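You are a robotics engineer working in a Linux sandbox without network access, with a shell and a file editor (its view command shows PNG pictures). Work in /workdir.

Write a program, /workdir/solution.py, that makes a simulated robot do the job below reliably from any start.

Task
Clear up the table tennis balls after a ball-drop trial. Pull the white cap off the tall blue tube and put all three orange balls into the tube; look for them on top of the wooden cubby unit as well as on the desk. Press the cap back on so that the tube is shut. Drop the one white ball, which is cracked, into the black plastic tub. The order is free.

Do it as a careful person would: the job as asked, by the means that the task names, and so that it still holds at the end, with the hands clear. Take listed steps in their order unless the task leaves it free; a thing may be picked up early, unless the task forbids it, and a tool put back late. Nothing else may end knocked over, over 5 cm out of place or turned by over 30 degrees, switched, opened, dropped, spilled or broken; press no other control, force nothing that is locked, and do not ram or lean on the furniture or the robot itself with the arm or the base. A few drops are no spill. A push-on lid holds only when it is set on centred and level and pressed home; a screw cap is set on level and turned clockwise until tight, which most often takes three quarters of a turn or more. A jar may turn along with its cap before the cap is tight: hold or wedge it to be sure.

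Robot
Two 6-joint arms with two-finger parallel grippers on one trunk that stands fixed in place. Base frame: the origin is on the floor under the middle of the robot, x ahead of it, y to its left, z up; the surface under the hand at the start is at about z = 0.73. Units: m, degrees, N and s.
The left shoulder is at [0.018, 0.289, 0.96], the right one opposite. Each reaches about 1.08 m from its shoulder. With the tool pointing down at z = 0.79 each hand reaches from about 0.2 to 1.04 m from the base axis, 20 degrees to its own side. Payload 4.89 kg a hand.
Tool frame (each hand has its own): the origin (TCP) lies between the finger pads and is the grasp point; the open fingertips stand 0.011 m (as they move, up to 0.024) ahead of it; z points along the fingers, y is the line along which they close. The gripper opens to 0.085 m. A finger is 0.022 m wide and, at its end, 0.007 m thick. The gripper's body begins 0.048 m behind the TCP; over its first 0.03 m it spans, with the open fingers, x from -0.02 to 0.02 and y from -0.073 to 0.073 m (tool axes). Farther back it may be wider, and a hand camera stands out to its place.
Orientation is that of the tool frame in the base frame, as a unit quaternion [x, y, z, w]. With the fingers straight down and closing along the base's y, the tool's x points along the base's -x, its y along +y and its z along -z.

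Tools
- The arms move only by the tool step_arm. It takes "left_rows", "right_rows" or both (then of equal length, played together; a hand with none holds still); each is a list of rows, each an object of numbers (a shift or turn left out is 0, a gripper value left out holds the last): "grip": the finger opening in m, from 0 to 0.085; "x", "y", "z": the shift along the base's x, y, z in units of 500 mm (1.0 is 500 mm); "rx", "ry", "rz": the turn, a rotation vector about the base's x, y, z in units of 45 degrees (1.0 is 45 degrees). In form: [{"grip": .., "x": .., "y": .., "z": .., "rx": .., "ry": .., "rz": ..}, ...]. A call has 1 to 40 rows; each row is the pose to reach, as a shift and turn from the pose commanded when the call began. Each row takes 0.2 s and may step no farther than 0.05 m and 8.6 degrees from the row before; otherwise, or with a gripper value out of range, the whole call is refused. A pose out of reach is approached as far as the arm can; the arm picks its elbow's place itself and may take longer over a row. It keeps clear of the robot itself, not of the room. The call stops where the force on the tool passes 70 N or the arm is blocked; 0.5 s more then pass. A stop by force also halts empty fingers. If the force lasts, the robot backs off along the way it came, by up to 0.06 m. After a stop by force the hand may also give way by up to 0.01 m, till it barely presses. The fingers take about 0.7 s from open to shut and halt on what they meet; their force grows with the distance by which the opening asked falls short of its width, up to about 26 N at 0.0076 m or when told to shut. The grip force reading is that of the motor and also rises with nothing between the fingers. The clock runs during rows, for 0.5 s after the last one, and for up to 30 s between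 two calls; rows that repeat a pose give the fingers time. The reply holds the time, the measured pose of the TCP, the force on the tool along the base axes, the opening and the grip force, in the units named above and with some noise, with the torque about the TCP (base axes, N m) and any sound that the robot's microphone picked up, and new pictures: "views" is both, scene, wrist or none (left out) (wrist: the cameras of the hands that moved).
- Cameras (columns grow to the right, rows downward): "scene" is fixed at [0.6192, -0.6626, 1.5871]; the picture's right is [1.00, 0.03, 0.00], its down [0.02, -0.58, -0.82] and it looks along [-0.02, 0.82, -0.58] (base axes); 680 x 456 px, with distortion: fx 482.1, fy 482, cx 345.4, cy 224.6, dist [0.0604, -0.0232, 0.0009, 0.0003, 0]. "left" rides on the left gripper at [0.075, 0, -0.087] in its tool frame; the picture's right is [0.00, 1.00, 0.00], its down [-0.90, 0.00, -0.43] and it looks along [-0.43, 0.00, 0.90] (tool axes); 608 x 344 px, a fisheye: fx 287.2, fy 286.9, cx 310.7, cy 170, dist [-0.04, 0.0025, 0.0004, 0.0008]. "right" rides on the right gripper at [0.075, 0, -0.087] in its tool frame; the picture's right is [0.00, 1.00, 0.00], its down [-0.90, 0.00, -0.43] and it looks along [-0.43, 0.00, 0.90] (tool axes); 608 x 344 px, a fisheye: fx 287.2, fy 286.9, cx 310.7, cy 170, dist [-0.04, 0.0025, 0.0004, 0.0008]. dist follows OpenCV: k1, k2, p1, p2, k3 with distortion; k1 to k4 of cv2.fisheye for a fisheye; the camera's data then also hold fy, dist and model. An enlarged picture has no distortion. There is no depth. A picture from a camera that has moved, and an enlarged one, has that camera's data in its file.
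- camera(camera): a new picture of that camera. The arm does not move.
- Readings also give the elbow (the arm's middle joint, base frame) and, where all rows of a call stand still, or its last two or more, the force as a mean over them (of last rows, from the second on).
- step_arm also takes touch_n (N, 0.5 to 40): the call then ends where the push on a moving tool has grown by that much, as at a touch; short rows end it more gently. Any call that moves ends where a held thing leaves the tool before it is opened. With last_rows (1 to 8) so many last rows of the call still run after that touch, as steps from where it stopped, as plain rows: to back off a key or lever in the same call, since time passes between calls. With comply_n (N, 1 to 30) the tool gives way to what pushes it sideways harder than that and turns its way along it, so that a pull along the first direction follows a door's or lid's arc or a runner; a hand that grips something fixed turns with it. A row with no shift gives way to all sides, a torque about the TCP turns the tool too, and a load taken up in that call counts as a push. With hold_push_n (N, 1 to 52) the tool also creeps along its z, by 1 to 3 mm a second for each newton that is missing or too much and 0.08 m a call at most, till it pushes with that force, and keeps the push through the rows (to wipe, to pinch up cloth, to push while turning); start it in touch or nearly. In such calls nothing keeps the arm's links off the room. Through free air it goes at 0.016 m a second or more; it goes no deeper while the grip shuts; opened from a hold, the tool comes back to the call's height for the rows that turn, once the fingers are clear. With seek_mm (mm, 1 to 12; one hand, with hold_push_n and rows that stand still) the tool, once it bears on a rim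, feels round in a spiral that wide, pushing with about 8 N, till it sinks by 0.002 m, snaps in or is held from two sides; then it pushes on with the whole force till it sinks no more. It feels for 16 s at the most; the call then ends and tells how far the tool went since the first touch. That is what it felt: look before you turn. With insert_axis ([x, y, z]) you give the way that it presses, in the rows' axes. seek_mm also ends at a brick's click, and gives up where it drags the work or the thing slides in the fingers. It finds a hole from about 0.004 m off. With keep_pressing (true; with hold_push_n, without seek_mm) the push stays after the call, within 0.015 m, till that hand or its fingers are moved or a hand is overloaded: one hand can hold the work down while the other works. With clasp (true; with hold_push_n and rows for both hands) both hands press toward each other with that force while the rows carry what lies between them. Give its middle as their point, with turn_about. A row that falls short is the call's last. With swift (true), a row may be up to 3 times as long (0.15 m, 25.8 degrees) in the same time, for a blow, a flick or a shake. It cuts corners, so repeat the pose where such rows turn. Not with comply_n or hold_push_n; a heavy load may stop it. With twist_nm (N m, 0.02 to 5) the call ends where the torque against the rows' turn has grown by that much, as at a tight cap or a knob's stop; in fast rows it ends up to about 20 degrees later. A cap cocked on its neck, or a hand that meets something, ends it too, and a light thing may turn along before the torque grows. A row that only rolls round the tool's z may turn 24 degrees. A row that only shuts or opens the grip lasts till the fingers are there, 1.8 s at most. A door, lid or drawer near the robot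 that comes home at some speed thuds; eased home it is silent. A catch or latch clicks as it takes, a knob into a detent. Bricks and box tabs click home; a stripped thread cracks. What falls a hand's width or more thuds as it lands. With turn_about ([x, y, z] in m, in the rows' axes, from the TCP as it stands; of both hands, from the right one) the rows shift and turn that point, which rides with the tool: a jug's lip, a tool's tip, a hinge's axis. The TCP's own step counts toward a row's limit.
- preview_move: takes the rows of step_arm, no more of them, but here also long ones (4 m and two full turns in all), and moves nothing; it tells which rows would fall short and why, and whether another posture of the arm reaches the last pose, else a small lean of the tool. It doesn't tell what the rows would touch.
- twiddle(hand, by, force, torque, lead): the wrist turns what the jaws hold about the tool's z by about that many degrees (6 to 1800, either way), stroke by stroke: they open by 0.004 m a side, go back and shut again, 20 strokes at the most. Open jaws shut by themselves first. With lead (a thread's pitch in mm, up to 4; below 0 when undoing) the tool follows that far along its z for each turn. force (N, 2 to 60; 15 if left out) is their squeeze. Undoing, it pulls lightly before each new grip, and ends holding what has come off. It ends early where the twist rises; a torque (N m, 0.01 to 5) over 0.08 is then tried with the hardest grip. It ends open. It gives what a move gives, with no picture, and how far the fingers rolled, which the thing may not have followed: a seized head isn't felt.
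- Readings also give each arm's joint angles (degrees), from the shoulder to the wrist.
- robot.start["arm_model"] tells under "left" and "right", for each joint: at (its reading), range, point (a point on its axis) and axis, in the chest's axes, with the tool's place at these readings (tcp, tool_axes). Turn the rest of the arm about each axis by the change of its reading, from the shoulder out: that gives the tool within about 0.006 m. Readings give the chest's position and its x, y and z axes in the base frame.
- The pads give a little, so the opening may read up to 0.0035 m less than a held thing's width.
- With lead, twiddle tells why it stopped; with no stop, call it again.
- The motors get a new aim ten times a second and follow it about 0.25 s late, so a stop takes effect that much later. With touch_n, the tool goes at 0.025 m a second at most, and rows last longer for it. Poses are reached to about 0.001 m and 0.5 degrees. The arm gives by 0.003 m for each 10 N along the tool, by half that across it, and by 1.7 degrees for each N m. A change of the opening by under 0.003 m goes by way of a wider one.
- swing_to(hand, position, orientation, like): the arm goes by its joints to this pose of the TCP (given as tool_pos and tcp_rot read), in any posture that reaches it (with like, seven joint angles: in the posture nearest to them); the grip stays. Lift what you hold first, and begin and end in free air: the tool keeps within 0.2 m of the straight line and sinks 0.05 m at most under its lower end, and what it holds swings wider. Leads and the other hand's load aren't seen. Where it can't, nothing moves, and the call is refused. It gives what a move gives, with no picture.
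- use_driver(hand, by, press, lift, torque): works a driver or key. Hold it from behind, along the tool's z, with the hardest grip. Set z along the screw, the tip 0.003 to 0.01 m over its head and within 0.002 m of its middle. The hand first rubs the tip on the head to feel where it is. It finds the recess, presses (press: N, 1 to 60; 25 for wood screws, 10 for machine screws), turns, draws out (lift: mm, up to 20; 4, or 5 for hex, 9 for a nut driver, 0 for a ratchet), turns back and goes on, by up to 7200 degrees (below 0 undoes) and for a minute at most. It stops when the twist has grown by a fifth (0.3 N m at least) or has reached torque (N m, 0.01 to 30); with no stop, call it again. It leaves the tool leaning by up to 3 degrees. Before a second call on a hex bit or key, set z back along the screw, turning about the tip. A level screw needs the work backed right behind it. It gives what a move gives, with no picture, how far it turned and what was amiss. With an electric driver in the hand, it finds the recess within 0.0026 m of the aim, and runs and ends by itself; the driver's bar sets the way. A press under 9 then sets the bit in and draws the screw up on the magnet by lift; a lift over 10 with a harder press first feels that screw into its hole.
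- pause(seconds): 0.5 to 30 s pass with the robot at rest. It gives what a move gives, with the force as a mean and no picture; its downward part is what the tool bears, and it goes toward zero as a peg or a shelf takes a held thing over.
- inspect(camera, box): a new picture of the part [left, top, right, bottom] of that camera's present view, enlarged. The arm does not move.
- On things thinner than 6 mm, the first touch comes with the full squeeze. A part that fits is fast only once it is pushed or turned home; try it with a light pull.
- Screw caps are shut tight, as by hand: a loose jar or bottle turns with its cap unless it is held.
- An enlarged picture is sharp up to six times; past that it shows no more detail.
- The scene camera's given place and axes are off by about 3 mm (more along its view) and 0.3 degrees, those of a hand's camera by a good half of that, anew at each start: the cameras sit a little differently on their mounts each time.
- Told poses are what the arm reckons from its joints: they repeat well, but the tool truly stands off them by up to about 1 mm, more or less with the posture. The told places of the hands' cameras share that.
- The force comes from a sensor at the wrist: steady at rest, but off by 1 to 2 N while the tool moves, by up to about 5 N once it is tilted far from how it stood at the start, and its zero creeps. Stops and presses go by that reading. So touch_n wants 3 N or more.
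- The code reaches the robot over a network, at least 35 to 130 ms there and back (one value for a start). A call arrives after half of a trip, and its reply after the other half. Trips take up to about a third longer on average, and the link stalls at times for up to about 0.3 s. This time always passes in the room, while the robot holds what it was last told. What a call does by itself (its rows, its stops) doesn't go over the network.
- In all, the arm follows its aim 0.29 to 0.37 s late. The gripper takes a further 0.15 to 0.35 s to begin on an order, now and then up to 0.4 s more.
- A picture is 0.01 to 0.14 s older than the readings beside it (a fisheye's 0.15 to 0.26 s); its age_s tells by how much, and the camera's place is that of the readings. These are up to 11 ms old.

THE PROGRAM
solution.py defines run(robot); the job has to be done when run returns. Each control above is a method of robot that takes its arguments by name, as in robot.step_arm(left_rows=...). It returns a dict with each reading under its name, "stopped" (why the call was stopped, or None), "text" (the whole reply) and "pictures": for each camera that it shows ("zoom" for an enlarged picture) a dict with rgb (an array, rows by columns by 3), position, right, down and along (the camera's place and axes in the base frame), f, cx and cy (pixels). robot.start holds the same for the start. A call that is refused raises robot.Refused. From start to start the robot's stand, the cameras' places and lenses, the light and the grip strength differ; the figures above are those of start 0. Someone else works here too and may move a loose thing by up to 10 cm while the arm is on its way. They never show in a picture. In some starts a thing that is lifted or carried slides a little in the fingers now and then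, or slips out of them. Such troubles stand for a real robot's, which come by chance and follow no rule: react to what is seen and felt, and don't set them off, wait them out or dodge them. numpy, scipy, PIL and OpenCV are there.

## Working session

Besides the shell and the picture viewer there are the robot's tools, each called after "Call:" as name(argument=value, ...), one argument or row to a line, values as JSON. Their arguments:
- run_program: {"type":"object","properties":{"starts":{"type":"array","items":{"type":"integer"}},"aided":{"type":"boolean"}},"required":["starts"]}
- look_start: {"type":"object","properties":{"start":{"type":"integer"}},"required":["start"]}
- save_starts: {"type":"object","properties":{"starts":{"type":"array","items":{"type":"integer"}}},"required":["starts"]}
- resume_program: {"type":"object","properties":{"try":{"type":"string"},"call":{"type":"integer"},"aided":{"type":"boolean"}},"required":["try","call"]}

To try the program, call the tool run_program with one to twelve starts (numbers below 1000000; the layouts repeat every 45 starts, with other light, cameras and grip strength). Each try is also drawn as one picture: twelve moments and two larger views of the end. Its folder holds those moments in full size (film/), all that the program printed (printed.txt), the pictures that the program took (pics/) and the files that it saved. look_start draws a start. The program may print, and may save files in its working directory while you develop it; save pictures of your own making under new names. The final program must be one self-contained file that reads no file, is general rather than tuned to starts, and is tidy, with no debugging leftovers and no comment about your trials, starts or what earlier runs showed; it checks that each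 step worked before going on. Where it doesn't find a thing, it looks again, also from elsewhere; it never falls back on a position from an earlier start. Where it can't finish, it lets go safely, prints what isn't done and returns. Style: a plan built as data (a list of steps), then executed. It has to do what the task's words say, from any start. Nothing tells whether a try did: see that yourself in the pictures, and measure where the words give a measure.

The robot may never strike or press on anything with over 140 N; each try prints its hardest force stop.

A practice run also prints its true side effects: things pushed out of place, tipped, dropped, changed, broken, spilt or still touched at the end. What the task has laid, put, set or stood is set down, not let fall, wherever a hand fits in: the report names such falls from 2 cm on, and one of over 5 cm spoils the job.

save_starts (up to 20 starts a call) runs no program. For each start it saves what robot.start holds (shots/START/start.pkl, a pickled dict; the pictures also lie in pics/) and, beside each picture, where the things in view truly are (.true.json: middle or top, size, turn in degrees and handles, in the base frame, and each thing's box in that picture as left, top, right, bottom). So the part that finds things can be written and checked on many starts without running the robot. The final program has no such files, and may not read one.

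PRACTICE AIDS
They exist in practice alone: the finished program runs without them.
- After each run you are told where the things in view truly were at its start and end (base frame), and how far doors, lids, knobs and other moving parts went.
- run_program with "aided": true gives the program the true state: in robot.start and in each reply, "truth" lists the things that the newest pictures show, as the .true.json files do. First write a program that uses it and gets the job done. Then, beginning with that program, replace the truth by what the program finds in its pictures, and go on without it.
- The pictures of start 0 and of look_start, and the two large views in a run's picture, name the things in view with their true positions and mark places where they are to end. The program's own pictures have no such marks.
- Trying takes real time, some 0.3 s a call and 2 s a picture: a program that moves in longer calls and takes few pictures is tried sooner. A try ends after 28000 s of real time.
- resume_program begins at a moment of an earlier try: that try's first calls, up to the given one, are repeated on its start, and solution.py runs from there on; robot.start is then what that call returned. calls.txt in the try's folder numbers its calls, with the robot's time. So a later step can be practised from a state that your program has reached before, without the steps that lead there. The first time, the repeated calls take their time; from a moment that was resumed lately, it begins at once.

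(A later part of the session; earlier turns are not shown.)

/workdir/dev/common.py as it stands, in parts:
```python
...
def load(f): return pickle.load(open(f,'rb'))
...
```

```bash
cd /workdir && cat src/b2_things.py src/b3_things.py
```

```text
# ---------------------------------------------------------------------------
# Finding the things
# ---------------------------------------------------------------------------

@dataclass
class Ball:
    colour: str
    centre: np.ndarray
    spread: np.ndarray      # covariance of the centre
    quality: float

    def apart(self, other):
        """Distance to another sighting, in standard deviations."""
        offset = self.centre - other.centre
        return float(np.sqrt(offset @ np.linalg.solve(self.spread + other.spread, offset)))


def camera_mount(view):
    """Where a hand's camera really sits in the tool frame, from its open fingertips, or None."""
    pos, rot, opening = view.hand
    edges = [((0.0105, 0.007, 0.002), (0.0105, 0.007, 0.007), 4),
             ((0.010, 0.0055, 0.0095), (0.010, 0.0015, 0.0095), 5),
             ((0.006, 0.0, 0.011), (-0.006, 0.0, 0.011), 7),
             ((-0.011, 0.0, 0.004), (-0.011, 0.0, -0.018), 8)]
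    tips = np.concatenate([
        pieces(((np.linspace(a, b, count + 1) + [0, opening / 2, 0]) * [1, side, 1])[::-side])
        for side in (-1, 1) for a, b, count in edges])
    bare = copy(view)
    bare.clear = np.ones_like(view.clear)
    shift, on_edge = fit([bare], lambda shift, _: pos + (tips - shift) @ rot.as_matrix().T, np.zeros(3),
                         [("dark", 9, 0.03), ("dark", 5, 0.03), ("dim", 2.5, 0.015), ("dim", 2, 0.015)],
                         slack=0.004)
    return rot.inv().apply(view.origin - pos) + shift if on_edge > 0.7 else None


def within_reach(point):
    return (0.2 < point[0] < 1.2 and abs(point[1]) < 0.7
            and DESK_Z < point[2] < DESK_Z + 0.45)


def round_spots(view):
    """The clearest round outlines of any size and contrast, as (pixel, radius)."""
    image = np.dstack([view.map("tone"), 8 * view.map("orange")])
    clear, spots = view.clear.astype(np.float32), []
    y, x = np.mgrid[-15:16, -15:16]
    radii = 5.3 * 2 ** (np.arange(8) / 6)
    for scale in (1, 2, 4, 8):
        down, right = np.gradient(image, axis=(0, 1))
        weight = clear / ((right ** 2 + down ** 2).sum(-1) + 0.02 ** 2)
        grain = [(right ** 2 - down ** 2).sum(-1) * weight, (2 * right * down).sum(-1) * weight]
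        scores = []
        for radius in radii:
            ring = np.exp(-((np.hypot(x, y) - radius) / 0.9) ** 2)
            ring /= ring.sum()
            along = sum(cv2.filter2D(part, -1, ring * wave(2 * np.arctan2(y, x)))
                        for part, wave in zip(grain, (np.cos, np.sin)))
            scores.append(along / np.maximum(cv2.filter2D(clear, -1, ring), 0.6))
        scores = np.array(scores)
        peaks = (scores == ndimage.maximum_filter(scores, (3, 5, 5))) & (scores > 0.4)
        spots += [(scores[k, row, column], np.array([column, row]) * scale, radii[k] * scale)
                  for k, row, column in np.argwhere(peaks)]
        image, clear = cv2.pyrDown(image), cv2.pyrDown(clear)
    return [spot[1:] for spot in sorted(spots, key=lambda spot: -spot[0])[:100]]


def colour_at(view, centre):
    """'orange', 'white' or None for what the view shows where a ball would be."""
    rim = view.trace(ball_outline(centre, view.origin))[0]
    middle = view.project(centre)
    inside = np.vstack([middle + (rim - middle) * share for share in (0.25, 0.5, 0.75)])
    shown = view.shows(inside)
    if shown.mean() < 0.5:
        return None
    red, green, blue = np.median(view.sample(view.map("colour"), inside)[shown], axis=0) + 1e-3
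    if red > 0.4 and 0.33 < green / red < 0.85 and blue / red < 0.52:
        return "orange"
    if red > 0.25 and 0.72 < green / red < 1.15 and 0.55 < blue / red < 1.2:
        return "white"
    return None


def roundness(view, colour, centres):
    """How clearly the view shows a ball's outline at each of some places."""
    outlines = ball_outline(centres, view.origin, 28)
    if colour == "orange":
        return view.match(outlines, "orange", 0.7, 0.005, signed=True)
    return view.match(outlines, "light", 0.7, 0.004)


def measure_ball(view, colour, guess, reach=2.5, slack=0.05):
    """Fit a ball near a guess to one view; its apparent size gives the distance."""
    name, floor = ("orange", 0.01) if colour == "orange" else ("colour", 0.006)
    centre, on_edge = fit([view], ball_outline, guess,
                          [(name, reach, floor), (name, 2.0, floor), (name, 1.5, floor)], slack=slack)
    quality = float(roundness(view, colour, centre) * (1 + on_edge) / 2)
    ray, size = unit(centre - view.origin), view.focal[0] * BALL_R
    distance = size / (size / np.linalg.norm(centre - view.origin) + BLUR_LOSS)
    across, along = 0.002 + 0.005 * distance, 0.01 * distance + 0.3 * distance ** 2 / size
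    spread = across ** 2 * np.eye(3) + along ** 2 * np.outer(ray, ray)
    return Ball(colour, view.origin + distance * ray, spread, quality)


def balls_in(view, colour):
    """What may be balls of a colour in one view, the clearest first."""
    if view.balls is None:
        balls = []
        for pixel, radius in round_spots(view):
            rays = view.rays(pixel + radius * np.array([[0, 0], [1, 0], [-1, 0], [0, 1], [0, -1]]))
            width = max(np.linalg.norm(rays[1:] - rays[0], axis=1).mean(), 1e-3)
            guess = view.origin + rays[0] * BALL_R / width
            seen = colour_at(view, guess)
            if seen:
                ball = measure_ball(view, seen, guess, max(2.5, 0.12 * radius))
                if ball.quality > 0.5 and colour_at(view, ball.centre) == seen:
                    balls.append(ball)
        balls.sort(key=lambda ball: -ball.quality)
        view.balls = [ball for i, ball in enumerate(balls) if all(ball.apart(b) > 2 for b in balls[:i])]
    return [ball for ball in view.balls if ball.colour == colour]


def fuse(balls):
    weights = [np.linalg.inv(ball.spread) for ball in balls]
    spread = np.linalg.inv(sum(weights))
    return Ball(balls[0].colour, spread @ sum(w @ b.centre for w, b in zip(weights, balls)), spread,
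                sum(ball.quality ** 2 for ball in balls))


def find_balls(views, colour):
    """Balls of a colour on which at least two views agree, the surest first."""
    sightings = [balls_in(view, colour) for view in views]
    groups = []
    for own in sightings:
        for seed in own:
            group = [seed]
            for others in sightings:
                if others is not own and others:
                    nearest = min(others, key=fuse(group).apart)
                    group += [nearest] * (fuse(group).apart(nearest) < 3.3)
            if len(group) > 1 and within_reach(fuse(group).centre):
                groups.append(group)
    balls, taken = [], set()
    for group in sorted(groups, key=lambda group: -fuse(group).quality):
        if not taken & set(map(id, group)):
            taken |= set(map(id, group))
            balls.append(fuse(group))
    return balls


def balls_near(view, colour, place, span, least):
    """Balls at the height of a place and within `span` of it, the likeliest first."""
    grid = grid_around(place, span, 1.3 * np.linalg.norm(place - view.origin) / view.focal[0])
    balls = [measure_ball(view, colour, guess, slack=(0.01, 0.01, 0.004))
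             for guess in best_places(grid, roundness(view, colour, grid), 0.3, 12, apart=11)
             if colour_at(view, guess) == colour]
    return sorted((ball for ball in balls if ball.quality > least),
                  key=lambda ball: gap(ball.centre, place) - ball.quality)


def count_in_tube(view, foot):
    """How many balls a view straight down the tube shows, from the size of the top one."""
    lining = view.trace(disc_outline(foot + (TUBE_H - 0.01) * UP, 0.7 * TUBE_R, 24))[0]
    if np.median(view.sample(view.map("blue"), lining)) > 0:
        return 0
    scores = []
    for below in range(3):
        centre, on_edge = fit([view], ball_outline, foot + (0.004 + BALL_R * (1 + 2 * below)) * UP,
                              [("dark", 4, 0.03), ("dark", 2, 0.03)], free=(0, 1), slack=0.002)
        scores.append(on_edge + view.match(ball_outline(centre, view.origin), "dark", 0.5, 0.02, signed=True))
    return 1 + int(np.argmax(scores))
def tube_outline(foot, eye, count=14):
    return np.concatenate([flanks(foot, TUBE_R, (0.01, CAP_SEAT - 0.02), eye, count),
                           near_arc(foot, TUBE_R, eye, count)], -3)


def find_tube(views, near=None):
    """The foot of the blue tube, anywhere on the desk or near a place, or None."""
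    grid = (level_grid((0.2, 1.0), (-0.6, 0.6), DESK_Z, 0.006) if near is None
            else grid_around(at_height(near, DESK_Z), 0.14, 0.004))
    axis = grid[..., None, :] + np.linspace(0.02, 0.09, 5)[:, None] * UP
    score = 0
    for view in views:
        blue = (view.sample(view.map("blue"), view.project(axis)) > 0.03).mean(-1)
        outlines = tube_outline(grid, view.origin, 5)
        score = score + blue * view.match(outlines, "dark", 1.5, 0.04, signed=True)
    for guess in best_places(grid, score, 0.5 * min(len(views), 2), 3):
        foot, on_edge = fit(views, tube_outline, guess,
                            [("dark", 6, 0.04), ("dim", 3, 0.02), ("dim", 2, 0.02)], free=(0, 1))
        if on_edge > 0.5:
            return foot
    return None


def find_rim(views, size, corner, guess, span, step, rise=0.0):
    """A dark box's rim near a place, as ((x, y, z, turn), share on an edge).

    It is sought within `span` sideways and `rise` up and down.
    """
    offsets = np.arange(-span, span + 1e-6, step)
    poses = np.stack(np.meshgrid(guess[0] + offsets, guess[1] + offsets,
                                 guess[2] + np.arange(-rise, rise + 1e-6, 1.5 * step),
                                 np.radians(np.arange(-90, 90, 10))), -1).reshape(-1, 4)
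    outlines = rim_outline(poses, size, corner, 5)
    blurs = [0.5 * step * view.focal[0] / np.linalg.norm(guess[:3] - view.origin) for view in views]
    score = sum(view.match(outlines, "dark", blur, 0.1 / blur, signed=True)
                for view, blur in zip(views, blurs))
    fits = [fit(views, lambda pose, _: rim_outline(pose, size, corner), pose,
                [("dark", 2.5 * max(blurs), 0.04), ("dark", 4, 0.04), ("dim", 2.5, 0.015)],
                free=(0, 1, 2, 3) if rise else (0, 1, 3), slack=(0.02, 0.02, 0.02, 0.3))
            for pose in poses[np.argsort(-score)[:4]]]
    return max(fits, key=lambda found: found[1])


def find_tub(views):
    """The rim of the black tub, from the space that looks black in all views, or None."""
    step = 0.015
    grid = np.stack([level_grid((0.25, 1.15), (-0.65, 0.65), z, step)
                     for z in np.arange(DESK_Z + step, DESK_Z + 0.45, step)], 2)
    black = seen = 0
    for view in views:
        pixels, light = view.project(grid), view.map("light")
        shown = view.shows(pixels)
        dark = view.sample(light, pixels) < np.percentile(light[view.clear > 0], 75) - 0.9
        black, seen = black + (dark & shown), seen + shown
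    score = ndimage.uniform_filter((black / np.maximum(seen, 3)) ** 3, (8, 8, 7), mode="constant")
    rims = [find_rim(views, TUB_SIZE, 0.03, middle + TUB_SIZE[2] / 2 * UP, 0.048, 0.012, 0.054)
            for middle in best_places(grid, score, 0.2, 2, apart=15)]
    rim, on_edge = max(rims, key=lambda found: found[1], default=(None, 0))
    return rim if on_edge > 0.35 else None


def measure_cap_from_side(view, expected):
    """The middle of the cap's lower edge and its lean about the line of sight, or None."""
    ahead = unit(at_height(expected - view.origin, 0))
    frame = np.array([ahead, np.cross(UP, ahead), UP])
    upright = (np.concatenate([flanks(expected, CAP_R, (0.002, CAP_H - 0.002), view.origin, 10),
                               near_arc(expected, CAP_R, view.origin, 24)]) - expected) @ frame.T

    def outline(pose, _=None):
        x, y, z = np.moveaxis(upright, -1, 0)
        cos, sin = (f(pose[..., 3])[..., None, None] for f in (np.cos, np.sin))
        leaning = np.stack([x + 0 * cos, y * cos - z * sin, y * sin + z * cos], -1)
        return expected + (leaning + pose[..., None, None, :3]) @ frame

    offsets = np.arange(-0.012, 0.0121, 0.0008)
    poses = np.stack(np.meshgrid(0, offsets, offsets, np.radians(np.arange(-24, 25, 3))), -1).reshape(-1, 4)
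    sides, lower = np.split(outline(poses), [20], axis=1)
    score = view.match(sides, "light", 1.5, 0.008) + view.match(lower, "light", 1.5, 0.03, signed=True)
    pose, on_edge = max((fit([view], outline, guess, [("colour", 3, 0.01), ("colour", 2, 0.01)],
                             slack=(0.0005, 0.01, 0.01, 0.3)) for guess in poses[np.argsort(-score)[:5]]),
                        key=lambda found: found[1])
    return (expected + pose[:3] @ frame, pose[3] * ahead) if on_edge > 0.6 else None


def find_cap(view, near, span):
    """The middle of the face of the cap where it stands near a place, or None."""
    step = 1.5 * np.linalg.norm(near - view.origin) / view.focal[0]
    grid = grid_around(near, span, step)
    score = view.match(cap_outline(grid, view.origin), "light", 0.8, 0.006)
    best, best_score = None, 1.15
    for guess in best_places(grid, score, 0.3, 4):
        top, on_edge = fit([view], cap_outline, guess, [("tone", 3, 0.012), ("tone", 2, 0.012)],
                           free=(0, 1))
        score = on_edge + view.match(cap_outline(top, view.origin), "light", 0.5, 0.006)
        if score > best_score:
            best, best_score = top, score
    return best


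def bare_places(view, places, desk):
    """Which places on the desk have nothing on or beside them; `desk` is a place amid bare desk."""
    disc = grid_around(np.zeros(3), 0.075, 0.003).reshape(-1, 3)
    disc = disc[np.linalg.norm(disc, axis=1) < 0.075]
    tone = view.map("tone")
    pixels = view.project(desk + 2 * disc)
    usual = np.median(view.sample(tone, pixels)[view.shows(pixels)], axis=0)
    pixels = view.project(places[:, None] + disc)
    change = view.sample(tone, pixels) - usual
    sharp = np.linalg.norm(view.sample(view.slopes("light", 0.5), pixels), axis=-1) > 0.07
    odd = sharp | (np.ptp(change, axis=-1) > 0.25) | (change.mean(-1) < -0.8) | ~view.shows(pixels)
    return odd.mean(-1)
```

```bash
cd /workdir && cat src/c_arm.py dev/log.py dev/common.py; cat dev/e3.py
```

```text
# ---------------------------------------------------------------------------
# Arms
# ---------------------------------------------------------------------------

def attitude(heading, tilt=0.0, camera_over=False):
    """The tool leaning from straight down toward a heading, its fingers closing level."""
    return (Rotation.from_euler("ZY", [heading, -tilt], degrees=True)
            * Rotation.from_quat([0, 1, 0, 0])
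            * Rotation.from_euler("z", 180 * camera_over, degrees=True))


class Arm:
    """One arm: its readings, its kinematics and its moves."""

    JOINTS = [0, 1, 3, 4, 5, 6]
    UPRIGHT = (20, 30, 0, 80, 110, 90, 0)       # posture for working from above
    SIDEWAYS = (0, 30, 0, 140, 80, -50, 0)      # posture with the hand level, camera on top

    def __init__(self, robot, hand, readings):
        self.robot, self.hand, self.readings = robot, hand, readings
        self.model = robot.start["arm_model"][hand]
        self.chest = np.array(robot.start["chest position"])
        self.limits = np.array(self.model["range"], float)
        self.base = self.chest + self.model["point"][0]

    @property
    def pos(self):
        return np.array(self.readings[self.hand + "_tool_pos"])

    @property
    def rot(self):
        return Rotation.from_quat(self.readings[self.hand + "_tcp_rot"])

    @property
    def joints(self):
        return np.array(self.readings[self.hand + "_joint angles"], float)

    @property
    def opening(self):
        return self.readings[self.hand + "_opening"]

    @property
    def force(self):
        return np.array(self.readings[self.hand + "_contact_force"])

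    def bearing(self, point):
        """Heading of a point as seen from this arm's base."""
        return float(np.degrees(np.arctan2(point[1] - self.base[1], point[0] - self.base[0])))

    def forward(self, joints):
        """Tool position and rotation matrix, and each joint's point and axis."""
        turn, shift, points, axes = np.eye(3), self.chest, [], []
        for i in self.JOINTS:
            point, axis = np.array(self.model["point"][i]), unit(np.array(self.model["axis"][i]))
            points.append(turn @ point + shift)
            axes.append(turn @ axis)
            own = cv2.Rodrigues(axis * np.radians(joints[i] - self.model["at"][i]))[0]
            shift, turn = shift + turn @ (point - own @ point), turn @ own
        return (turn @ self.model["tcp"] + shift, turn @ np.array(self.model["tool_axes"]).T,
                np.array(points), np.array(axes))

    def solve(self, pos, rot, posture=UPRIGHT, margin=8.0):
        """Joint angles near a posture that reach a pose with room to spare, or None."""
        joints, goal = np.array(posture, float), rot.as_matrix()
        spin = goal.T @ self.forward(joints)[1]
        joints[6] += np.degrees(np.arctan2(spin[1, 0], spin[0, 0])) * -np.sign(
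            np.dot(self.model["axis"][6], self.model["tool_axes"][2]))
        for _ in range(40):
            now, turn, points, axes = self.forward(joints)
            error = np.r_[pos - now, 0.3 * Rotation.from_matrix(goal @ turn.T).as_rotvec()]
            if np.linalg.norm(error) < 3e-4:
                joints[6] = (joints[6] + 180) % 360 - 180
                room = np.minimum(joints - self.limits[:, 0], self.limits[:, 1] - joints)
                return joints if room[self.JOINTS].min() >= margin else None
            jacobian = np.hstack([np.cross(axes, now - points), 0.3 * axes]).T
            step = np.degrees(np.linalg.solve(jacobian.T @ jacobian + 1e-4 * np.eye(6),
                                              jacobian.T @ error))
            joints[self.JOINTS] += step * min(1.0, 20 / np.abs(step).max())
        return None

    def call(self, control, **arguments):
        reply = getattr(self.robot, control)(**arguments)
        self.readings.update({k: v for k, v in reply.items() if k != "pictures"})
        return reply

    def play(self, rows, **options):
        return self.call("step_arm", **{self.hand + "_rows": rows}, **options)

    def _leg(self, start, end, stride):
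        """Poses along a straight leg; a large turn goes the way that the joints allow."""
        (p0, r0), (p1, r1) = start, end
        turn = (r1 * r0.inv()).as_rotvec()
        stops = [r0, r1]
        if np.linalg.norm(turn) > np.radians(20):
            q0, q1 = self.solve(p0, r0, margin=-5), self.solve(p1, r1, margin=0)
            if q0 is not None and q1 is not None and self.joints[5] > 0:
                stops[1:1] = [Rotation.from_matrix(self.forward(q0 + (q1 - q0) * s)[1])
                              for s in (0.25, 0.5, 0.75)]
        turns = [(b * a.inv()).as_rotvec() for a, b in zip(stops, stops[1:])]
        widest = np.degrees(max(np.linalg.norm(t) for t in turns)) * len(turns)
        count = max(1, int(np.ceil(max(np.linalg.norm(p1 - p0) / stride, widest / 8))))
        poses = []
        for share in np.arange(1, count + 1) / count:
            i = min(int(share * len(turns)), len(turns) - 1)
            poses.append((p0 + (p1 - p0) * share,
                          Rotation.from_rotvec(turns[i] * (share * len(turns) - i)) * stops[i]))
        return poses

    def follow(self, waypoints, grip=None, stride=0.04, **options):
        """Go through (position, rotation) waypoints. Returns why it stopped, or None."""
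        poses, last = [], (self.pos, self.rot)
        for pos, rot in waypoints:
            end = (np.array(pos, float), last[1] if rot is None else rot)
            poses += self._leg(last, end, stride)
            last = end
        origin = (self.pos, self.rot)
        while poses:
            rows = []
            for pos, rot in poses[:40]:
                turn = (rot * origin[1].inv()).as_rotvec(degrees=True)
                if np.linalg.norm(turn) > 170:
                    break
                values = np.r_[(pos - origin[0]) / 0.5, turn / 45]
                rows.append(dict(zip(("x", "y", "z", "rx", "ry", "rz"), map(float, values))))
                if grip is not None:
                    rows[-1]["grip"] = float(grip)
            stopped = self.play(rows, **options)["stopped"]
            if stopped:
                return stopped
            origin, poses = poses[len(rows) - 1], poses[len(rows):]
        return None

    def move(self, pos, rot=None, **options):
        return self.follow([(pos, rot)], **options)

    def grip(self, opening):
        self.play([{"grip": float(opening)}])

    def swing(self, pos, rot, posture):
        joints = self.solve(pos, rot, posture, margin=2)
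        like = posture if joints is None else joints
        self.call("swing_to", hand=self.hand, position=[float(v) for v in pos],
                  orientation=[float(v) for v in rot.as_quat()], like=[float(v) for v in like])


import pickle as _pk, time as _time
np.set_printoptions(precision=4,suppress=True,linewidth=200)
_log=open('log.txt','w')
def dev(*a):
    print(*a,file=_log,flush=True)
class Logged:
    """dev wrapper: saves pictures with truth and prints calls"""
    def __init__(s,r):
        s.r=r; s.start=r.start; s.Refused=r.Refused; s.n=0; s.truth=r.start.get('truth'); s.tag=''; s.state={k:v for k,v in r.start.items() if k!='pictures'}; s.prev={}
    def __getattr__(s,name):
        def call(**kw):
            rep=getattr(s.r,name)(**kw); s.n+=1
            s.state.update({k:v for k,v in rep.items() if k!='pictures'})
            if rep.get('truth'):
                s.truth=rep['truth']
            if rep.get('pictures'):
                d=dict(s.state); d['pictures']=rep['pictures']; d.pop('arm_model',None)
                _pk.dump(d,open('rep_%03d_%s_%s.pkl'%(s.n,s.tag,'+'.join(rep['pictures'])),'wb'))
                if rep.get('truth'):
                    k={}; out=[]
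                    for t in rep['truth']:
                        nm={'table tennis ball':'O','cracked ball':'W','ball tube':'tube','ball tube cap':'cap','plastic tub':'tub','ball tray':'tray'}.get(t['name'])
                        if not nm: continue
                        k[nm]=k.get(nm,0)+1; key=nm+(str(k[nm]) if nm=='O' else ''); v=(tuple(t['centre']),t['tilt'] if nm in('cap','tube','tub') else 0)
                        if s.prev.get(key)!=v: out.append('%s=%s%s'%(key,list(v[0]),' tilt %d'%v[1] if v[1] else '')); s.prev[key]=v
                    if out: dev('   #%d truth'%s.n,' '.join(out))
            if 'clock' in rep and name!='camera':
                h=kw.get('hand') or ('left' if 'left_rows' in kw else 'right' if 'right_rows' in kw else 'left')
                extra='|'.join(x for x in rep['text'].split('\n') if x and not x.startswith(('left_','right_','chest','clock','left joints','right joints','stopped')))
                dev('   #%d %s %s %s t%.0f p%s F%s o%.4f g%.0f q6 %.0f %s %s'%(s.n,s.tag,name[:4],h[0],rep['clock'],rep[h+'_tool_pos'],rep[h+'_contact_force'],rep[h+'_opening'],rep[h+'_gripper_force'],rep[h+'_joint angles'][6],('STOP '+rep['stopped'][:110]) if rep['stopped'] else '',extra[:250]))
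            return rep
        return call
import pickle,glob,sys,os,time
for _f in sorted(glob.glob('/workdir/src/[abc]*.py')): exec(compile(open(_f).read(),_f,'exec'))
np.set_printoptions(precision=2,suppress=True,linewidth=200)
def load(f): return pickle.load(open(f,'rb'))
def mkview(d,cam,err=CAMERA_MOUNT):
    hand=None if cam=='scene' else (np.array(d[cam+'_tool_pos']),Rotation.from_quat(d[cam+'_tcp_rot']),d[cam+'_opening'])
    return View(d['pictures'][cam],hand,err)
def tru(d,name): return [np.array(t['centre']) for t in d['truth'] if t['name']==name]
def draw(v,outlines,mask=False,Z=1):
    im=v.rgb[:,:,::-1].astype(np.uint8).copy()
    if mask: im[v.clear==0]=im[v.clear==0]//2+np.array([0,60,0],np.uint8)
    im=cv2.resize(im,None,fx=Z,fy=Z,interpolation=cv2.INTER_CUBIC)
    for o in outlines:
        p,n=v.trace(o)
        for a,b in zip(p,n):
            a=(a+.5)*Z-.5
            if np.abs(a).max()<5000: cv2.line(im,tuple(a.round().astype(int)),tuple((a+3*b).round().astype(int)),(0,255,0),1); cv2.circle(im,tuple(a.round().astype(int)),1,(255,0,255),-1)
    return im
def mont(ims,f='/workdir/dev/m1.png',cols=3):
    h=max(i.shape[0] for i in ims); w=max(i.shape[1] for i in ims)
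    ims=[np.pad(i,((0,h-i.shape[0]),(0,w-i.shape[1]),(0,0))) for i in ims]
    while len(ims)%cols: ims.append(ims[0]*0)
    cv2.imwrite(f,np.vstack([np.hstack(ims[i:i+cols]) for i in range(0,len(ims),cols)]))
RUNS=sorted(glob.glob('/workdir/runs/00[56]_start*'))
def start_of(run): return int(run.split('start')[-1])
RUNS9=sorted(glob.glob('/workdir/runs/009_start*'))
def rep(run,tag,i=0): return load(sorted(glob.glob(run+f'/rep_*_{tag}.pkl'))[i])
def vw(run,tag,i=0): return mkview(rep(run,tag,i),tag.split('_')[1])
MOUNT=pickle.load(open('/workdir/dev/mounts.pkl','rb'))
def vw(run,tag,i=0): c=tag.split('_')[1]; return mkview(rep(run,tag,i),c,MOUNT[run][c])
def run(robot):
    robot=Logged(robot); rd=dict(robot.start); L=Arm(robot,'left',rd); Rr=Arm(robot,'right',rd)
    A=lambda *a: np.array(a,float)
    def look(c,tag): robot.tag=tag; robot.camera(camera=c)
    def pos(name,near=None):
        c=[np.array(t['centre']) for t in robot.truth if t['name']==name]
        return c[0] if near is None else min(c,key=lambda p:np.linalg.norm(p-near))
    def tru(name): return [t for t in robot.truth if t['name']==name]
    def best_heading(ball):
        tr=tru('ball tray'); others=[np.array(t['centre']) for t in robot.truth if t['name'] in('table tennis ball','cracked ball') and np.linalg.norm(np.array(t['centre'])-ball)>0.01]
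        best=None
        for h in range(-110,71,5):
            P=ball+attitude(h).apply([[x,y,0] for x in(-.011,.011) for y in(-.039,.039)]); c=0.012
            if tr:
                Q=Rotation.from_euler('z',-tr[0]['yaw'],degrees=True).apply(P-tr[0]['centre'])
                c=min(c,np.abs(np.min(A(.072,.097)-np.abs(Q[:,:2]),axis=1)).min() if gap(ball,tr[0]['centre'])>.13 else np.min(A(.072,.097)-np.abs(Q[:,:2])))
            for o in others: c=min(c,np.linalg.norm(P-o,axis=1).min()-0.02)
            c-=abs(h+25)*2e-5
            if best is None or c>best[0]: best=(c,h)
        print('heading',best); return best[1]
    def pick(name,ball):
        high=ball[2]>0.9
        for attempt in range(4):
            if high:
                rot=None
                for tilt in (35,45,55,65):
                    for off in (25,35,15,45):
                        r=attitude(L.bearing(ball)+off,tilt,True); q=L.solve(ball,r)
                        if q is not None and q[3]>25 and rot is None: rot=r; print('tilt',tilt,off,q)
                if rot is None: print('unreachable'); return False
                ax=rot.apply(UP)
                if attempt==0: L.follow([(at_height(L.pos,1.12),None),(ball-0.25*ax,rot)],grip=0.06); look('left','c250')
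            else: rot=attitude(-25); ax=-UP
            L.move(ball-0.16*ax,rot,grip=0.052); look('left','b160'); ball=pos(name,ball)
            if not high: rot=attitude(best_heading(ball))
            L.move(ball-0.06*ax,rot); look('left','b60'); b2=pos(name,ball)
            if gap(b2,ball)>0.004: ball=b2; continue
            L.move(ball-0.04*ax,rot)
            if L.move(ball-0.010*ax,rot,stride=0.005,touch_n=4): L.move(ball-0.06*ax); continue
            L.grip(0.032); look('left','bheld')
            L.move(L.pos+0.05*UP,stride=0.02); look('left','bup')
            if L.opening>0.036: return True
            ball=pos(name,ball)
    tube=pos('ball tube'); tub=pos('plastic tub'); white=pos('cracked ball')
    balls=sorted([np.array(t['centre']) for t in tru('table tennis ball')],key=lambda p:p[0])
    L.move([0.60,0.15,1.28],attitude(0,15)); look('left','survey'); look('scene','survey')
    pick('cracked ball',white)
    L.follow([(at_height(L.pos,1.0),None),([tub[0]-0.15,tub[1]-0.03,1.12],attitude(0,15)),([tub[0]-0.0,tub[1],1.12],attitude(0,15))]); look('left','overtub'); tub=pos('plastic tub')
    L.move([tub[0]+0.01,tub[1],1.06],attitude(0,0))
    L.move([tub[0]+0.01,tub[1],0.968],stride=0.01,touch_n=4); look('left','intub'); L.grip(0.05)
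    L.follow([([tub[0]+0.01,tub[1],1.06],None),([tub[0],tub[1],1.12],attitude(0,15))]); look('left','outtub')
    L.move([0.58,0.1,1.12],attitude(-20),grip=0.085); look('left','back'); tube=pos('ball tube')
    hd=Rr.bearing(tube)+8; u=level(hd); g=at_height(tube,0.815); fr=attitude(hd,90,True)
    Rr.swing(g-0.10*u+0.17*UP,fr,Arm.SIDEWAYS); look('right','high'); g[:2]=pos('ball tube')[:2]
    for k in range(3):
        Rr.move(g-0.07*u,fr); look('right','pre'); t2=pos('ball tube')
        if gap(t2,g)<0.003: break
        Rr.move(Rr.pos-0.03*u+0.1*UP); g[:2]=t2[:2]; Rr.move(g-0.09*u+0.1*UP)
    Rr.move(g,fr,stride=0.01); look('right','around'); Rr.grip(0.040); look('right','held'); tube=pos('ball tube')
    lf=attitude(hd-90)
    L.move(at_height(tube,0.95),lf); look('left','overcap')
    L.move(at_height(tube,0.88),lf,stride=0.015)
    L.grip(0.047); look('left','capheld'); look('right','capheld')
    L.move(at_height(tube,0.897),lf,stride=0.004); look('right','pulled'); look('left','pulled')
    park=A(tube[0]-0.08,tube[1]+0.17,0)
    L.follow([(park+0.90*UP,lf),(park+0.775*UP,lf)]); look('left','carry')
    L.move(park+0.745*UP,lf,stride=0.003,touch_n=4); look('left','setdown'); zc=L.pos[2]
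    L.grip(0.085); L.move(park+0.82*UP,lf); look('left','parked'); L.move(park+0.92*UP,lf)
    for ball in balls:
        pick('table tennis ball',ball)
        if L.pos[2]>1: L.follow([([0.68,0.05,1.12],None),(at_height(tube,1.0),lf),(at_height(tube,0.93),lf)])
        else: L.follow([(at_height(L.pos,0.92),None),(at_height(tube,0.92),lf)])
        look('left','overtube')
        L.move(at_height(tube,0.891),lf,stride=0.008); look('right','attube')
        L.grip(0.05)
        L.follow([(at_height(tube,0.93),lf),(at_height(tube,0.93)+0.075*level(hd-90),lf)]); look('left','peek')
    L.move(park+0.92*UP,lf,grip=0.085); look('left','tocap'); cap=pos('ball tube cap')
    L.move(cap+0.07*UP,lf); look('left','tocap2'); cap=pos('ball tube cap')
    L.move(cap+0.04*UP,lf)
    L.move(at_height(cap,zc),lf,stride=0.005,touch_n=5)
    L.grip(0.047); look('left','capheld2')
    L.follow([(at_height(cap,0.90),lf),(at_height(tube,0.90),lf)]); L.move(at_height(tube,0.895),lf); look('left','capover'); look('right','capover')
    L.move(at_height(tube,0.875),lf,stride=0.002,touch_n=5); look('right','captouch')
    L.play([{}]*8,hold_push_n=20); look('right','pressed')
    L.grip(0.085); L.move(at_height(tube,0.98),lf); look('right','shut')
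    Rr.grip(0.085); Rr.move(g-0.09*u,fr,stride=0.02); look('right','end')
```

```bash
cd /workdir && cat dev/e5.py; cat dev/t15.py dev/t16.py dev/t13.py dev/t14.py dev/t10.py dev/mr.py; ls runs; ls runs/006_start*/ | head -80; python3 -c "
import json
for t in json.load(open('shots/0/pics/000_scene.true.json')) if isinstance(json.load(open('shots/0/pics/000_scene.true.json')),list) else json.load(open('shots/0/pics/000_scene.true.json')).get('things'): print(t)
" 2>&1 | head -30
```

```text
def run(robot):
    robot=Logged(robot); rd=dict(robot.start); L=Arm(robot,'left',rd); Rr=Arm(robot,'right',rd)
    A=lambda *a: np.array(a,float)
    def look(c,tag,settle=True):
        robot.tag=tag
        if c=='left' and settle: L.play([{}])
        robot.camera(camera=c)
    def pos(name,near=None):
        c=[np.array(t['centre']) for t in robot.truth if t['name']==name]
        return c[0] if near is None else min(c,key=lambda p:np.linalg.norm(p-near))
    def pick(name,ball,h):
        rot=attitude(-25)
        L.move(ball+0.16*UP,rot,grip=0.048); look('left','b160'); ball=pos(name,ball); rot=attitude(h)
        L.move(ball+0.06*UP,rot); look('left','b60'); ball=pos(name,ball)
        L.move(ball+0.04*UP,rot); L.move(ball+0.012*UP,rot,stride=0.005,touch_n=4)
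        L.grip(0.025); look('left','bheld'); L.move(L.pos+0.06*UP,stride=0.02)
    def put(p):
        L.follow([(at_height(L.pos,0.86),None),(at_height(p,0.86),attitude(0)),(at_height(p,0.78),attitude(0))])
        L.move(at_height(p,0.75),stride=0.003,touch_n=3); L.grip(0.05); L.move(at_height(p,0.85))
    def survey(tag):
        for i,(p,r) in enumerate([([0.55,0.10,1.15],attitude(0,5)),([0.68,0.12,1.30],attitude(0,25)),([0.5,0.35,1.2],attitude(-25,15)),([0.62,-0.1,1.2],attitude(-10,10))]):
            L.move(p,r,grip=0.085); look('left',tag+str(i))
        look('scene',tag)
    white=pos('cracked ball'); tube=pos('ball tube')
    survey('sv')
    L.move([0.55,0.05,1.1],attitude(0))
    pick('cracked ball',white,-55)
    p=A(tube[0]-0.02,tube[1]+0.30,0); put(p); look('left','put')
    o=min([np.array(t['centre']) for t in robot.truth if t['name']=='table tennis ball'],key=lambda b:b[0])
    pick('table tennis ball',o,-15); put(A(tube[0]-0.06,tube[1]+0.13,0))
    L.move([0.5,0.1,1.1]); survey('dk'); L.move([0.55,0.05,1.1],attitude(0)); look('left','mid')
    white=pos('cracked ball'); pick('cracked ball',white,30)
    L.move([0.5,0.1,1.1],attitude(0)); tub=A(tube[0]+0.317,tube[1]+0.332,0)
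    L.move([tub[0]-0.08,tub[1],1.18],attitude(0,15)); look('left','neartub')
    L.move([tub[0],tub[1],1.14],attitude(0,15)); look('left','overtub')
    L.move([tub[0]+0.01,tub[1],1.06],attitude(0,0)); look('left','lowtub')
    L.move([tub[0]+0.01,tub[1],0.968],stride=0.01,touch_n=4); L.grip(0.05)
    L.follow([([tub[0]+0.01,tub[1],1.06],None),([tub[0],tub[1],1.14],attitude(0,15))],grip=0.05); look('left','outtub')
exec(open('/workdir/dev/common.py').read())
ims=[]
for r in RUNS:
    out=[]
    for i in range(3):
        d=rep(r,'peek_left',i); v=vw(r,'peek_left',i); out.append(count_in_tube(v,at_height(d['right_tool_pos'],DESK_Z)))
    e=[]
    for i in range(3):
        d=rep(r,'overtube_left',i); v=vw(r,'overtube_left',i); pos,rot,_=v.hand
        b=measure_ball(v,'orange',pos+rot.apply([0,0,.01])); c=min(tru(d,'table tennis ball'),key=lambda c:np.linalg.norm(c-pos)); e.append('%s %.2f'%((1000*rot.inv().apply(b.centre-c)).round(1),b.quality))
    w=[]
    for tag in('outtub',):
        d=rep(r,tag+'_left'); v=vw(r,tag+'_left'); c=tru(d,'cracked ball')[0]; w=[('%s %.2f'%((1000*(b.centre-c)).round(),b.quality)) for b in balls_in(v,'white') if gap(b.centre,c)<.1]
    print(start_of(r),out,*e,w)
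for r in RUNS9:
    d=rep(r,'outtub_left'); v=vw(r,'outtub_left'); c=tru(d,'cracked ball')[0]; print(start_of(r),[('%s %.2f'%((1000*(b.centre-c)).round(),b.quality)) for b in balls_in(v,'white') if gap(b.centre,c)<.1])
    for tag,i in(('mid',0),('b160',2),('b60',2),('b160',0),('b60',0)):
        d=rep(r,tag+'_left',i); v=vw(r,tag+'_left',i); c=tru(d,'cracked ball')[0]; b=ball_near(v,Ball('white',c+[.02,.03,.003],np.eye(3)*9e-6,1),.13)
        print('    ',tag,None if b is None else '%s %.2f'%((1000*(b.centre-c)).round(),b.quality),end='')
    print()
    v=vw(r,'mid_left'); T=at_height(tru(d,'ball tube')[0],DESK_Z) if tru(d,'ball tube') else np.array([.5,-.1,.73]); P=level_grid((.2,.8),(-.4,.5),DESK_Z,.02).reshape(-1,3); o=bare_places(v,P,T)
    im=draw(v,[])
    for p,k in zip(v.project(P),o): cv2.circle(im,tuple(p.round().astype(int)),2,(0,255,0) if k==0 else (0,255,255) if k<.01 else (0,0,255),-1)
    ims.append(im)
mont(ims)
exec(open('/workdir/dev/common.py').read())
ims=[]
for r in RUNS9:
    row=[]
    for tag,i in(('dk0',0),('dk2',0),('mid',0),('b160',2),('b60',2),('b60',0)):
        d=rep(r,tag+'_left',i); v=vw(r,tag+'_left',i); c=tru(d,'cracked ball')[0]+.003*UP
        p,n=v.trace(ball_outline(c,v.origin)); m=p.mean(0); R=int(np.linalg.norm(p-m,axis=1).mean()*1.7)
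        im=cv2.getRectSubPix(v.rgb[:,:,::-1].astype(np.uint8),(2*R,2*R),tuple(map(float,m))); ims.append(cv2.resize(im,(200,200),interpolation=cv2.INTER_CUBIC))
        g=grid_around(c,.003,.0005)
        row.append('%.2f/%.2f'%(v.match(ball_outline(g,v.origin),'light',.5,.004).max(),v.match(ball_outline(g,v.origin),'light',1,.002).max()))
    print(start_of(r),*row)
mont(ims,cols=6)
exec(open('/workdir/dev/common.py').read())
np.set_printoptions(precision=1); ims=[]
for r in RUNS:
    out=[]
    for tag in('held','capheld','pulled','capover','captouch','pressed','shut'):
        d=rep(r,tag+'_right'); v=vw(r,tag+'_right'); T=at_height(v.hand[0],.865); c=tru(d,'ball tube cap')[0]-.011*UP
        if tag not in('held','shut'): v.hide_fingers(np.array(d['left_tool_pos']),Rotation.from_quat(d['left_tcp_rot']),d['left_opening'])
        t=time.time(); k=measure_cap_from_side(v,at_height(c,c[2]+.003)); t=time.time()-t
        R=v.hand[1].inv()
        if tag=='held': k0=k[0]
        out.append(None if k is None else '%s v%.1f z%.1f l%.1f q%.2f'%(tag[:5],1000*R.apply(k[0]-k0)[1],1000*(k[0][2]-c[2]),np.degrees(R.apply(k[1])[2]),k[2]))
    print(start_of(r),*out,sep=' | ')
print(t)
for r in RUNS:
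    for tag in('overcap','parked','tocap','tocap2'):
        d=rep(r,tag+'_left'); v=vw(r,tag+'_left'); c=tru(d,'ball tube cap'); c=(c or tru(rep(r,'tocap2_left'),'ball tube cap'))[0]+.011*UP; t=time.time()
        F=find_cap(v,c+[.02,.013,0],.13 if tag=='tocap' else .05)
        print(start_of(r),tag,'%.1fs'%(time.time()-t),*['%s %.2f %.2f |'%(1000*(f[0]-c)[:2],f[1],f[2]) for f in F])
exec(open('/workdir/dev/common.py').read())
np.set_printoptions(precision=1); ims=[]
SZ=eval(sys.argv[1])
for r in RUNS[:6]+RUNS9[:6]:
    out=[]
    for tag,i in[('b160',0),('b60',0),('b160',1),('b60',1),('b160',2)]+([('mid',0)] if r in RUNS9 else [('back',0)]):
        d=rep(r,tag+'_left',i); v=vw(r,tag+'_left',i); T=tru(d,'ball tray')
        T=np.r_[(T or tru(rep(r,'b160_left',0),'ball tray'))[0]+.016*UP,0]; t=time.time()
        p,q=find_rim([v],SZ,.02,at_height(v.hand[0],.762),.126,.007) if tag!='b60' else fit([v],lambda pose,_:rim_outline(pose,SZ,.02),p,[("dark",6,.04),("dim",2.5,.015)],free=(0,1,3),slack=(.005,.005,.005,.1))
        e=1000*(p-T); out.append('%s %.2f'%(e[[0,1,3]],q))
        if r in(RUNS[0],RUNS9[0]): ims.append(draw(v,[rim_outline(p,SZ,.02)]))
    print(start_of(r),*out,'%.1f'%(time.time()-t))
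mont(ims)
exec(open('/workdir/dev/common.py').read())
E=[];E0=[];W=[]
MOUNT={}
for r in RUNS+RUNS9:
    d0=load(f'/workdir/shots/{start_of(r)}/start.pkl')
    fs=[f for f in sorted(glob.glob(r+'/rep_*left.pkl')) if f.split('_')[-2] in('survey','back','overcap','sv0','sv1','sv2')]
    M=[camera_mount(mkview(d,'left')) for d in [d0]+[load(f) for f in fs]]; n=sum(m is None for m in M); M=np.array([m for m in M if m is not None])
    m=np.median(M,0) if len(M) else np.array(CAMERA_MOUNT)
    MR=[camera_mount(mkview(d,'right')) for d in [d0]+[load(f) for f in sorted(glob.glob(r+'/rep_*right.pkl')) if f.split('_')[-2] in('high','pre','end')]]; nr=sum(x is None for x in MR); MR=np.array([x for x in MR if x is not None])
    MOUNT[r]={'left':m,'right':np.median(MR,0) if len(MR) else np.array(CAMERA_MOUNT),'scene':None}
    e=[];e0=[]
    for f in sorted(glob.glob(r+'/rep_*_b60_left.pkl')):
        d=load(f)
        for mm,out in((m,e),(CAMERA_MOUNT,e0)):
            v=mkview(d,'left',mm); pos,rot,_=v.hand
            t=min([t for t in d['truth'] if t['name'] in('table tennis ball','cracked ball')],key=lambda t:np.linalg.norm(t['centre']-pos))
            c=np.array(t['centre']); b=measure_ball(v,'orange' if t['name'][0]=='t' else 'white',c)
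            if t['name'][0]=='t': out.append(1000*rot.inv().apply(b.centre-c))
            elif out is e: W.append(np.r_[1000*(b.centre-c),b.quality])
    print(r[-7:],n,(m-CAMERA_MOUNT)*1000,np.ptp(M,axis=0)*1000 if len(M) else '',np.mean(e,0),np.mean(e0,0),'| R',nr,np.ptp(MR,axis=0)*1000 if len(MR) else ''); E+=e;E0+=e0
print(np.mean(E,0),np.std(E,0),np.mean(E0,0),np.std(E0,0)); print(np.array(W))
pickle.dump(MOUNT,open('/workdir/dev/mounts.pkl','wb'))
import pickle, sys, cv2, glob, os, numpy as np
out=sys.argv[1]; ims=[]
cols=int(os.environ.get('C',3)); sc=float(os.environ.get('S',1))
for f in sys.argv[2:]:
    if f.endswith('.pkl'):
        d=pickle.load(open(f,'rb')); L=[p['rgb'][:,:,::-1].copy() for p in d['pictures'].values()]
    else: L=[cv2.imread(f)]
    for im in L:
        im=cv2.resize(im,None,fx=sc,fy=sc,interpolation=cv2.INTER_AREA if sc<1 else cv2.INTER_CUBIC)
        cv2.putText(im,os.path.basename(f)[:-4],(5,20),0,0.5,(0,255,255),1); ims.append(im)
h=max(i.shape[0] for i in ims); w=max(i.shape[1] for i in ims)
ims=[np.pad(i,((0,h-i.shape[0]),(0,w-i.shape[1]),(0,0))) for i in ims]
while len(ims)%cols: ims.append(ims[0]*0)
cv2.imwrite(out,np.vstack([np.hstack(ims[i:i+cols]) for i in range(0,len(ims),cols)]))
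003_start0
004_start1
005_start3
006_start10
006_start2
006_start4
006_start5
006_start6
006_start7
006_start8
006_start9
007_start2
009_start11
009_start12
009_start13
009_start14
009_start15
009_start16
009_start17
009_start18
runs/006_start10/:
calls.txt
film
film.png
pics
printed.txt
rep_002_survey_left.pkl
rep_003_survey_scene.pkl
rep_005_b160_left.pkl
rep_007_b60_left.pkl
rep_011_bheld_left.pkl
rep_013_bup_left.pkl
rep_015_overtub_left.pkl
rep_018_intub_left.pkl
rep_021_outtub_left.pkl
rep_023_back_left.pkl
rep_025_high_right.pkl
rep_027_pre_right.pkl
rep_029_around_right.pkl
rep_031_held_right.pkl
rep_033_overcap_left.pkl
rep_036_capheld_left.pkl
rep_037_capheld_right.pkl
rep_039_pulled_right.pkl
rep_040_pulled_left.pkl
rep_042_carry_left.pkl
rep_044_setdown_left.pkl
rep_047_parked_left.pkl
rep_050_b160_left.pkl
rep_052_b60_left.pkl
rep_056_bheld_left.pkl
rep_058_bup_left.pkl
rep_060_overtube_left.pkl
rep_062_attube_right.pkl
rep_065_peek_left.pkl
rep_067_b160_left.pkl
rep_069_b60_left.pkl
rep_073_bheld_left.pkl
rep_075_bup_left.pkl
rep_077_overtube_left.pkl
rep_079_attube_right.pkl
rep_082_peek_left.pkl
rep_084_c250_left.pkl
rep_086_b160_left.pkl
rep_088_b60_left.pkl
rep_092_bheld_left.pkl
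rep_094_bup_left.pkl
rep_096_overtube_left.pkl
rep_098_attube_right.pkl
rep_101_peek_left.pkl
rep_103_tocap_left.pkl
rep_105_tocap2_left.pkl
rep_109_capheld2_left.pkl
rep_112_capover_left.pkl
rep_113_capover_right.pkl
rep_115_captouch_right.pkl
rep_117_pressed_right.pkl
rep_120_shut_right.pkl
rep_123_end_right.pkl
solution.py

runs/006_start2/:
calls.txt
film
film.png
pics
printed.txt
rep_002_survey_left.pkl
rep_003_survey_scene.pkl
rep_005_b160_left.pkl
rep_007_b60_left.pkl
rep_011_bheld_left.pkl
rep_013_bup_left.pkl
rep_015_overtub_left.pkl
rep_018_intub_left.pkl
rep_021_outtub_left.pkl
rep_023_back_left.pkl
rep_025_high_right.pkl
rep_027_pre_right.pkl
rep_029_around_right.pkl
{'name': 'ball tube', 'centre': [0.55, -0.12, 0.797], 'size': [0.049, 0.049, 0.135], 'yaw': -180.0, 'tilt': 0, 'foot_top_z': [0.73, 0.865], 'box': [301, 389, 329, 436]}
{'name': 'table tennis ball', 'centre': [0.992, 0.13, 1.046], 'size': [0.04, 0.04, 0.04], 'yaw': 44.0, 'tilt': 0, 'foot_top_z': [1.026, 1.066], 'box': [534, 211, 557, 231]}
{'name': 'table tennis ball', 'centre': [0.62, 0.085, 0.754], 'size': [0.04, 0.04, 0.04], 'yaw': -15.0, 'tilt': 0, 'foot_top_z': [0.734, 0.774], 'box': [345, 326, 363, 344]}
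{'name': 'table tennis ball', 'centre': [0.635, 0.02, 0.754], 'size': [0.04, 0.04, 0.04], 'yaw': 179.0, 'tilt': 0, 'foot_top_z': [0.734, 0.774], 'box': [352, 349, 370, 369]}
{'name': 'cracked ball', 'centre': [0.696, 0.003, 0.751], 'size': [0.04, 0.04, 0.034], 'yaw': -83.0, 'tilt': 24, 'foot_top_z': [0.726, 0.775], 'box': [380, 357, 399, 376]}
{'name': 'plastic tub', 'centre': [0.867, 0.212, 0.956], 'size': [0.136, 0.204, 0.136], 'yaw': -180.0, 'tilt': 0, 'foot_top_z': [0.888, 1.024], 'box': [435, 184, 513, 282]}
```

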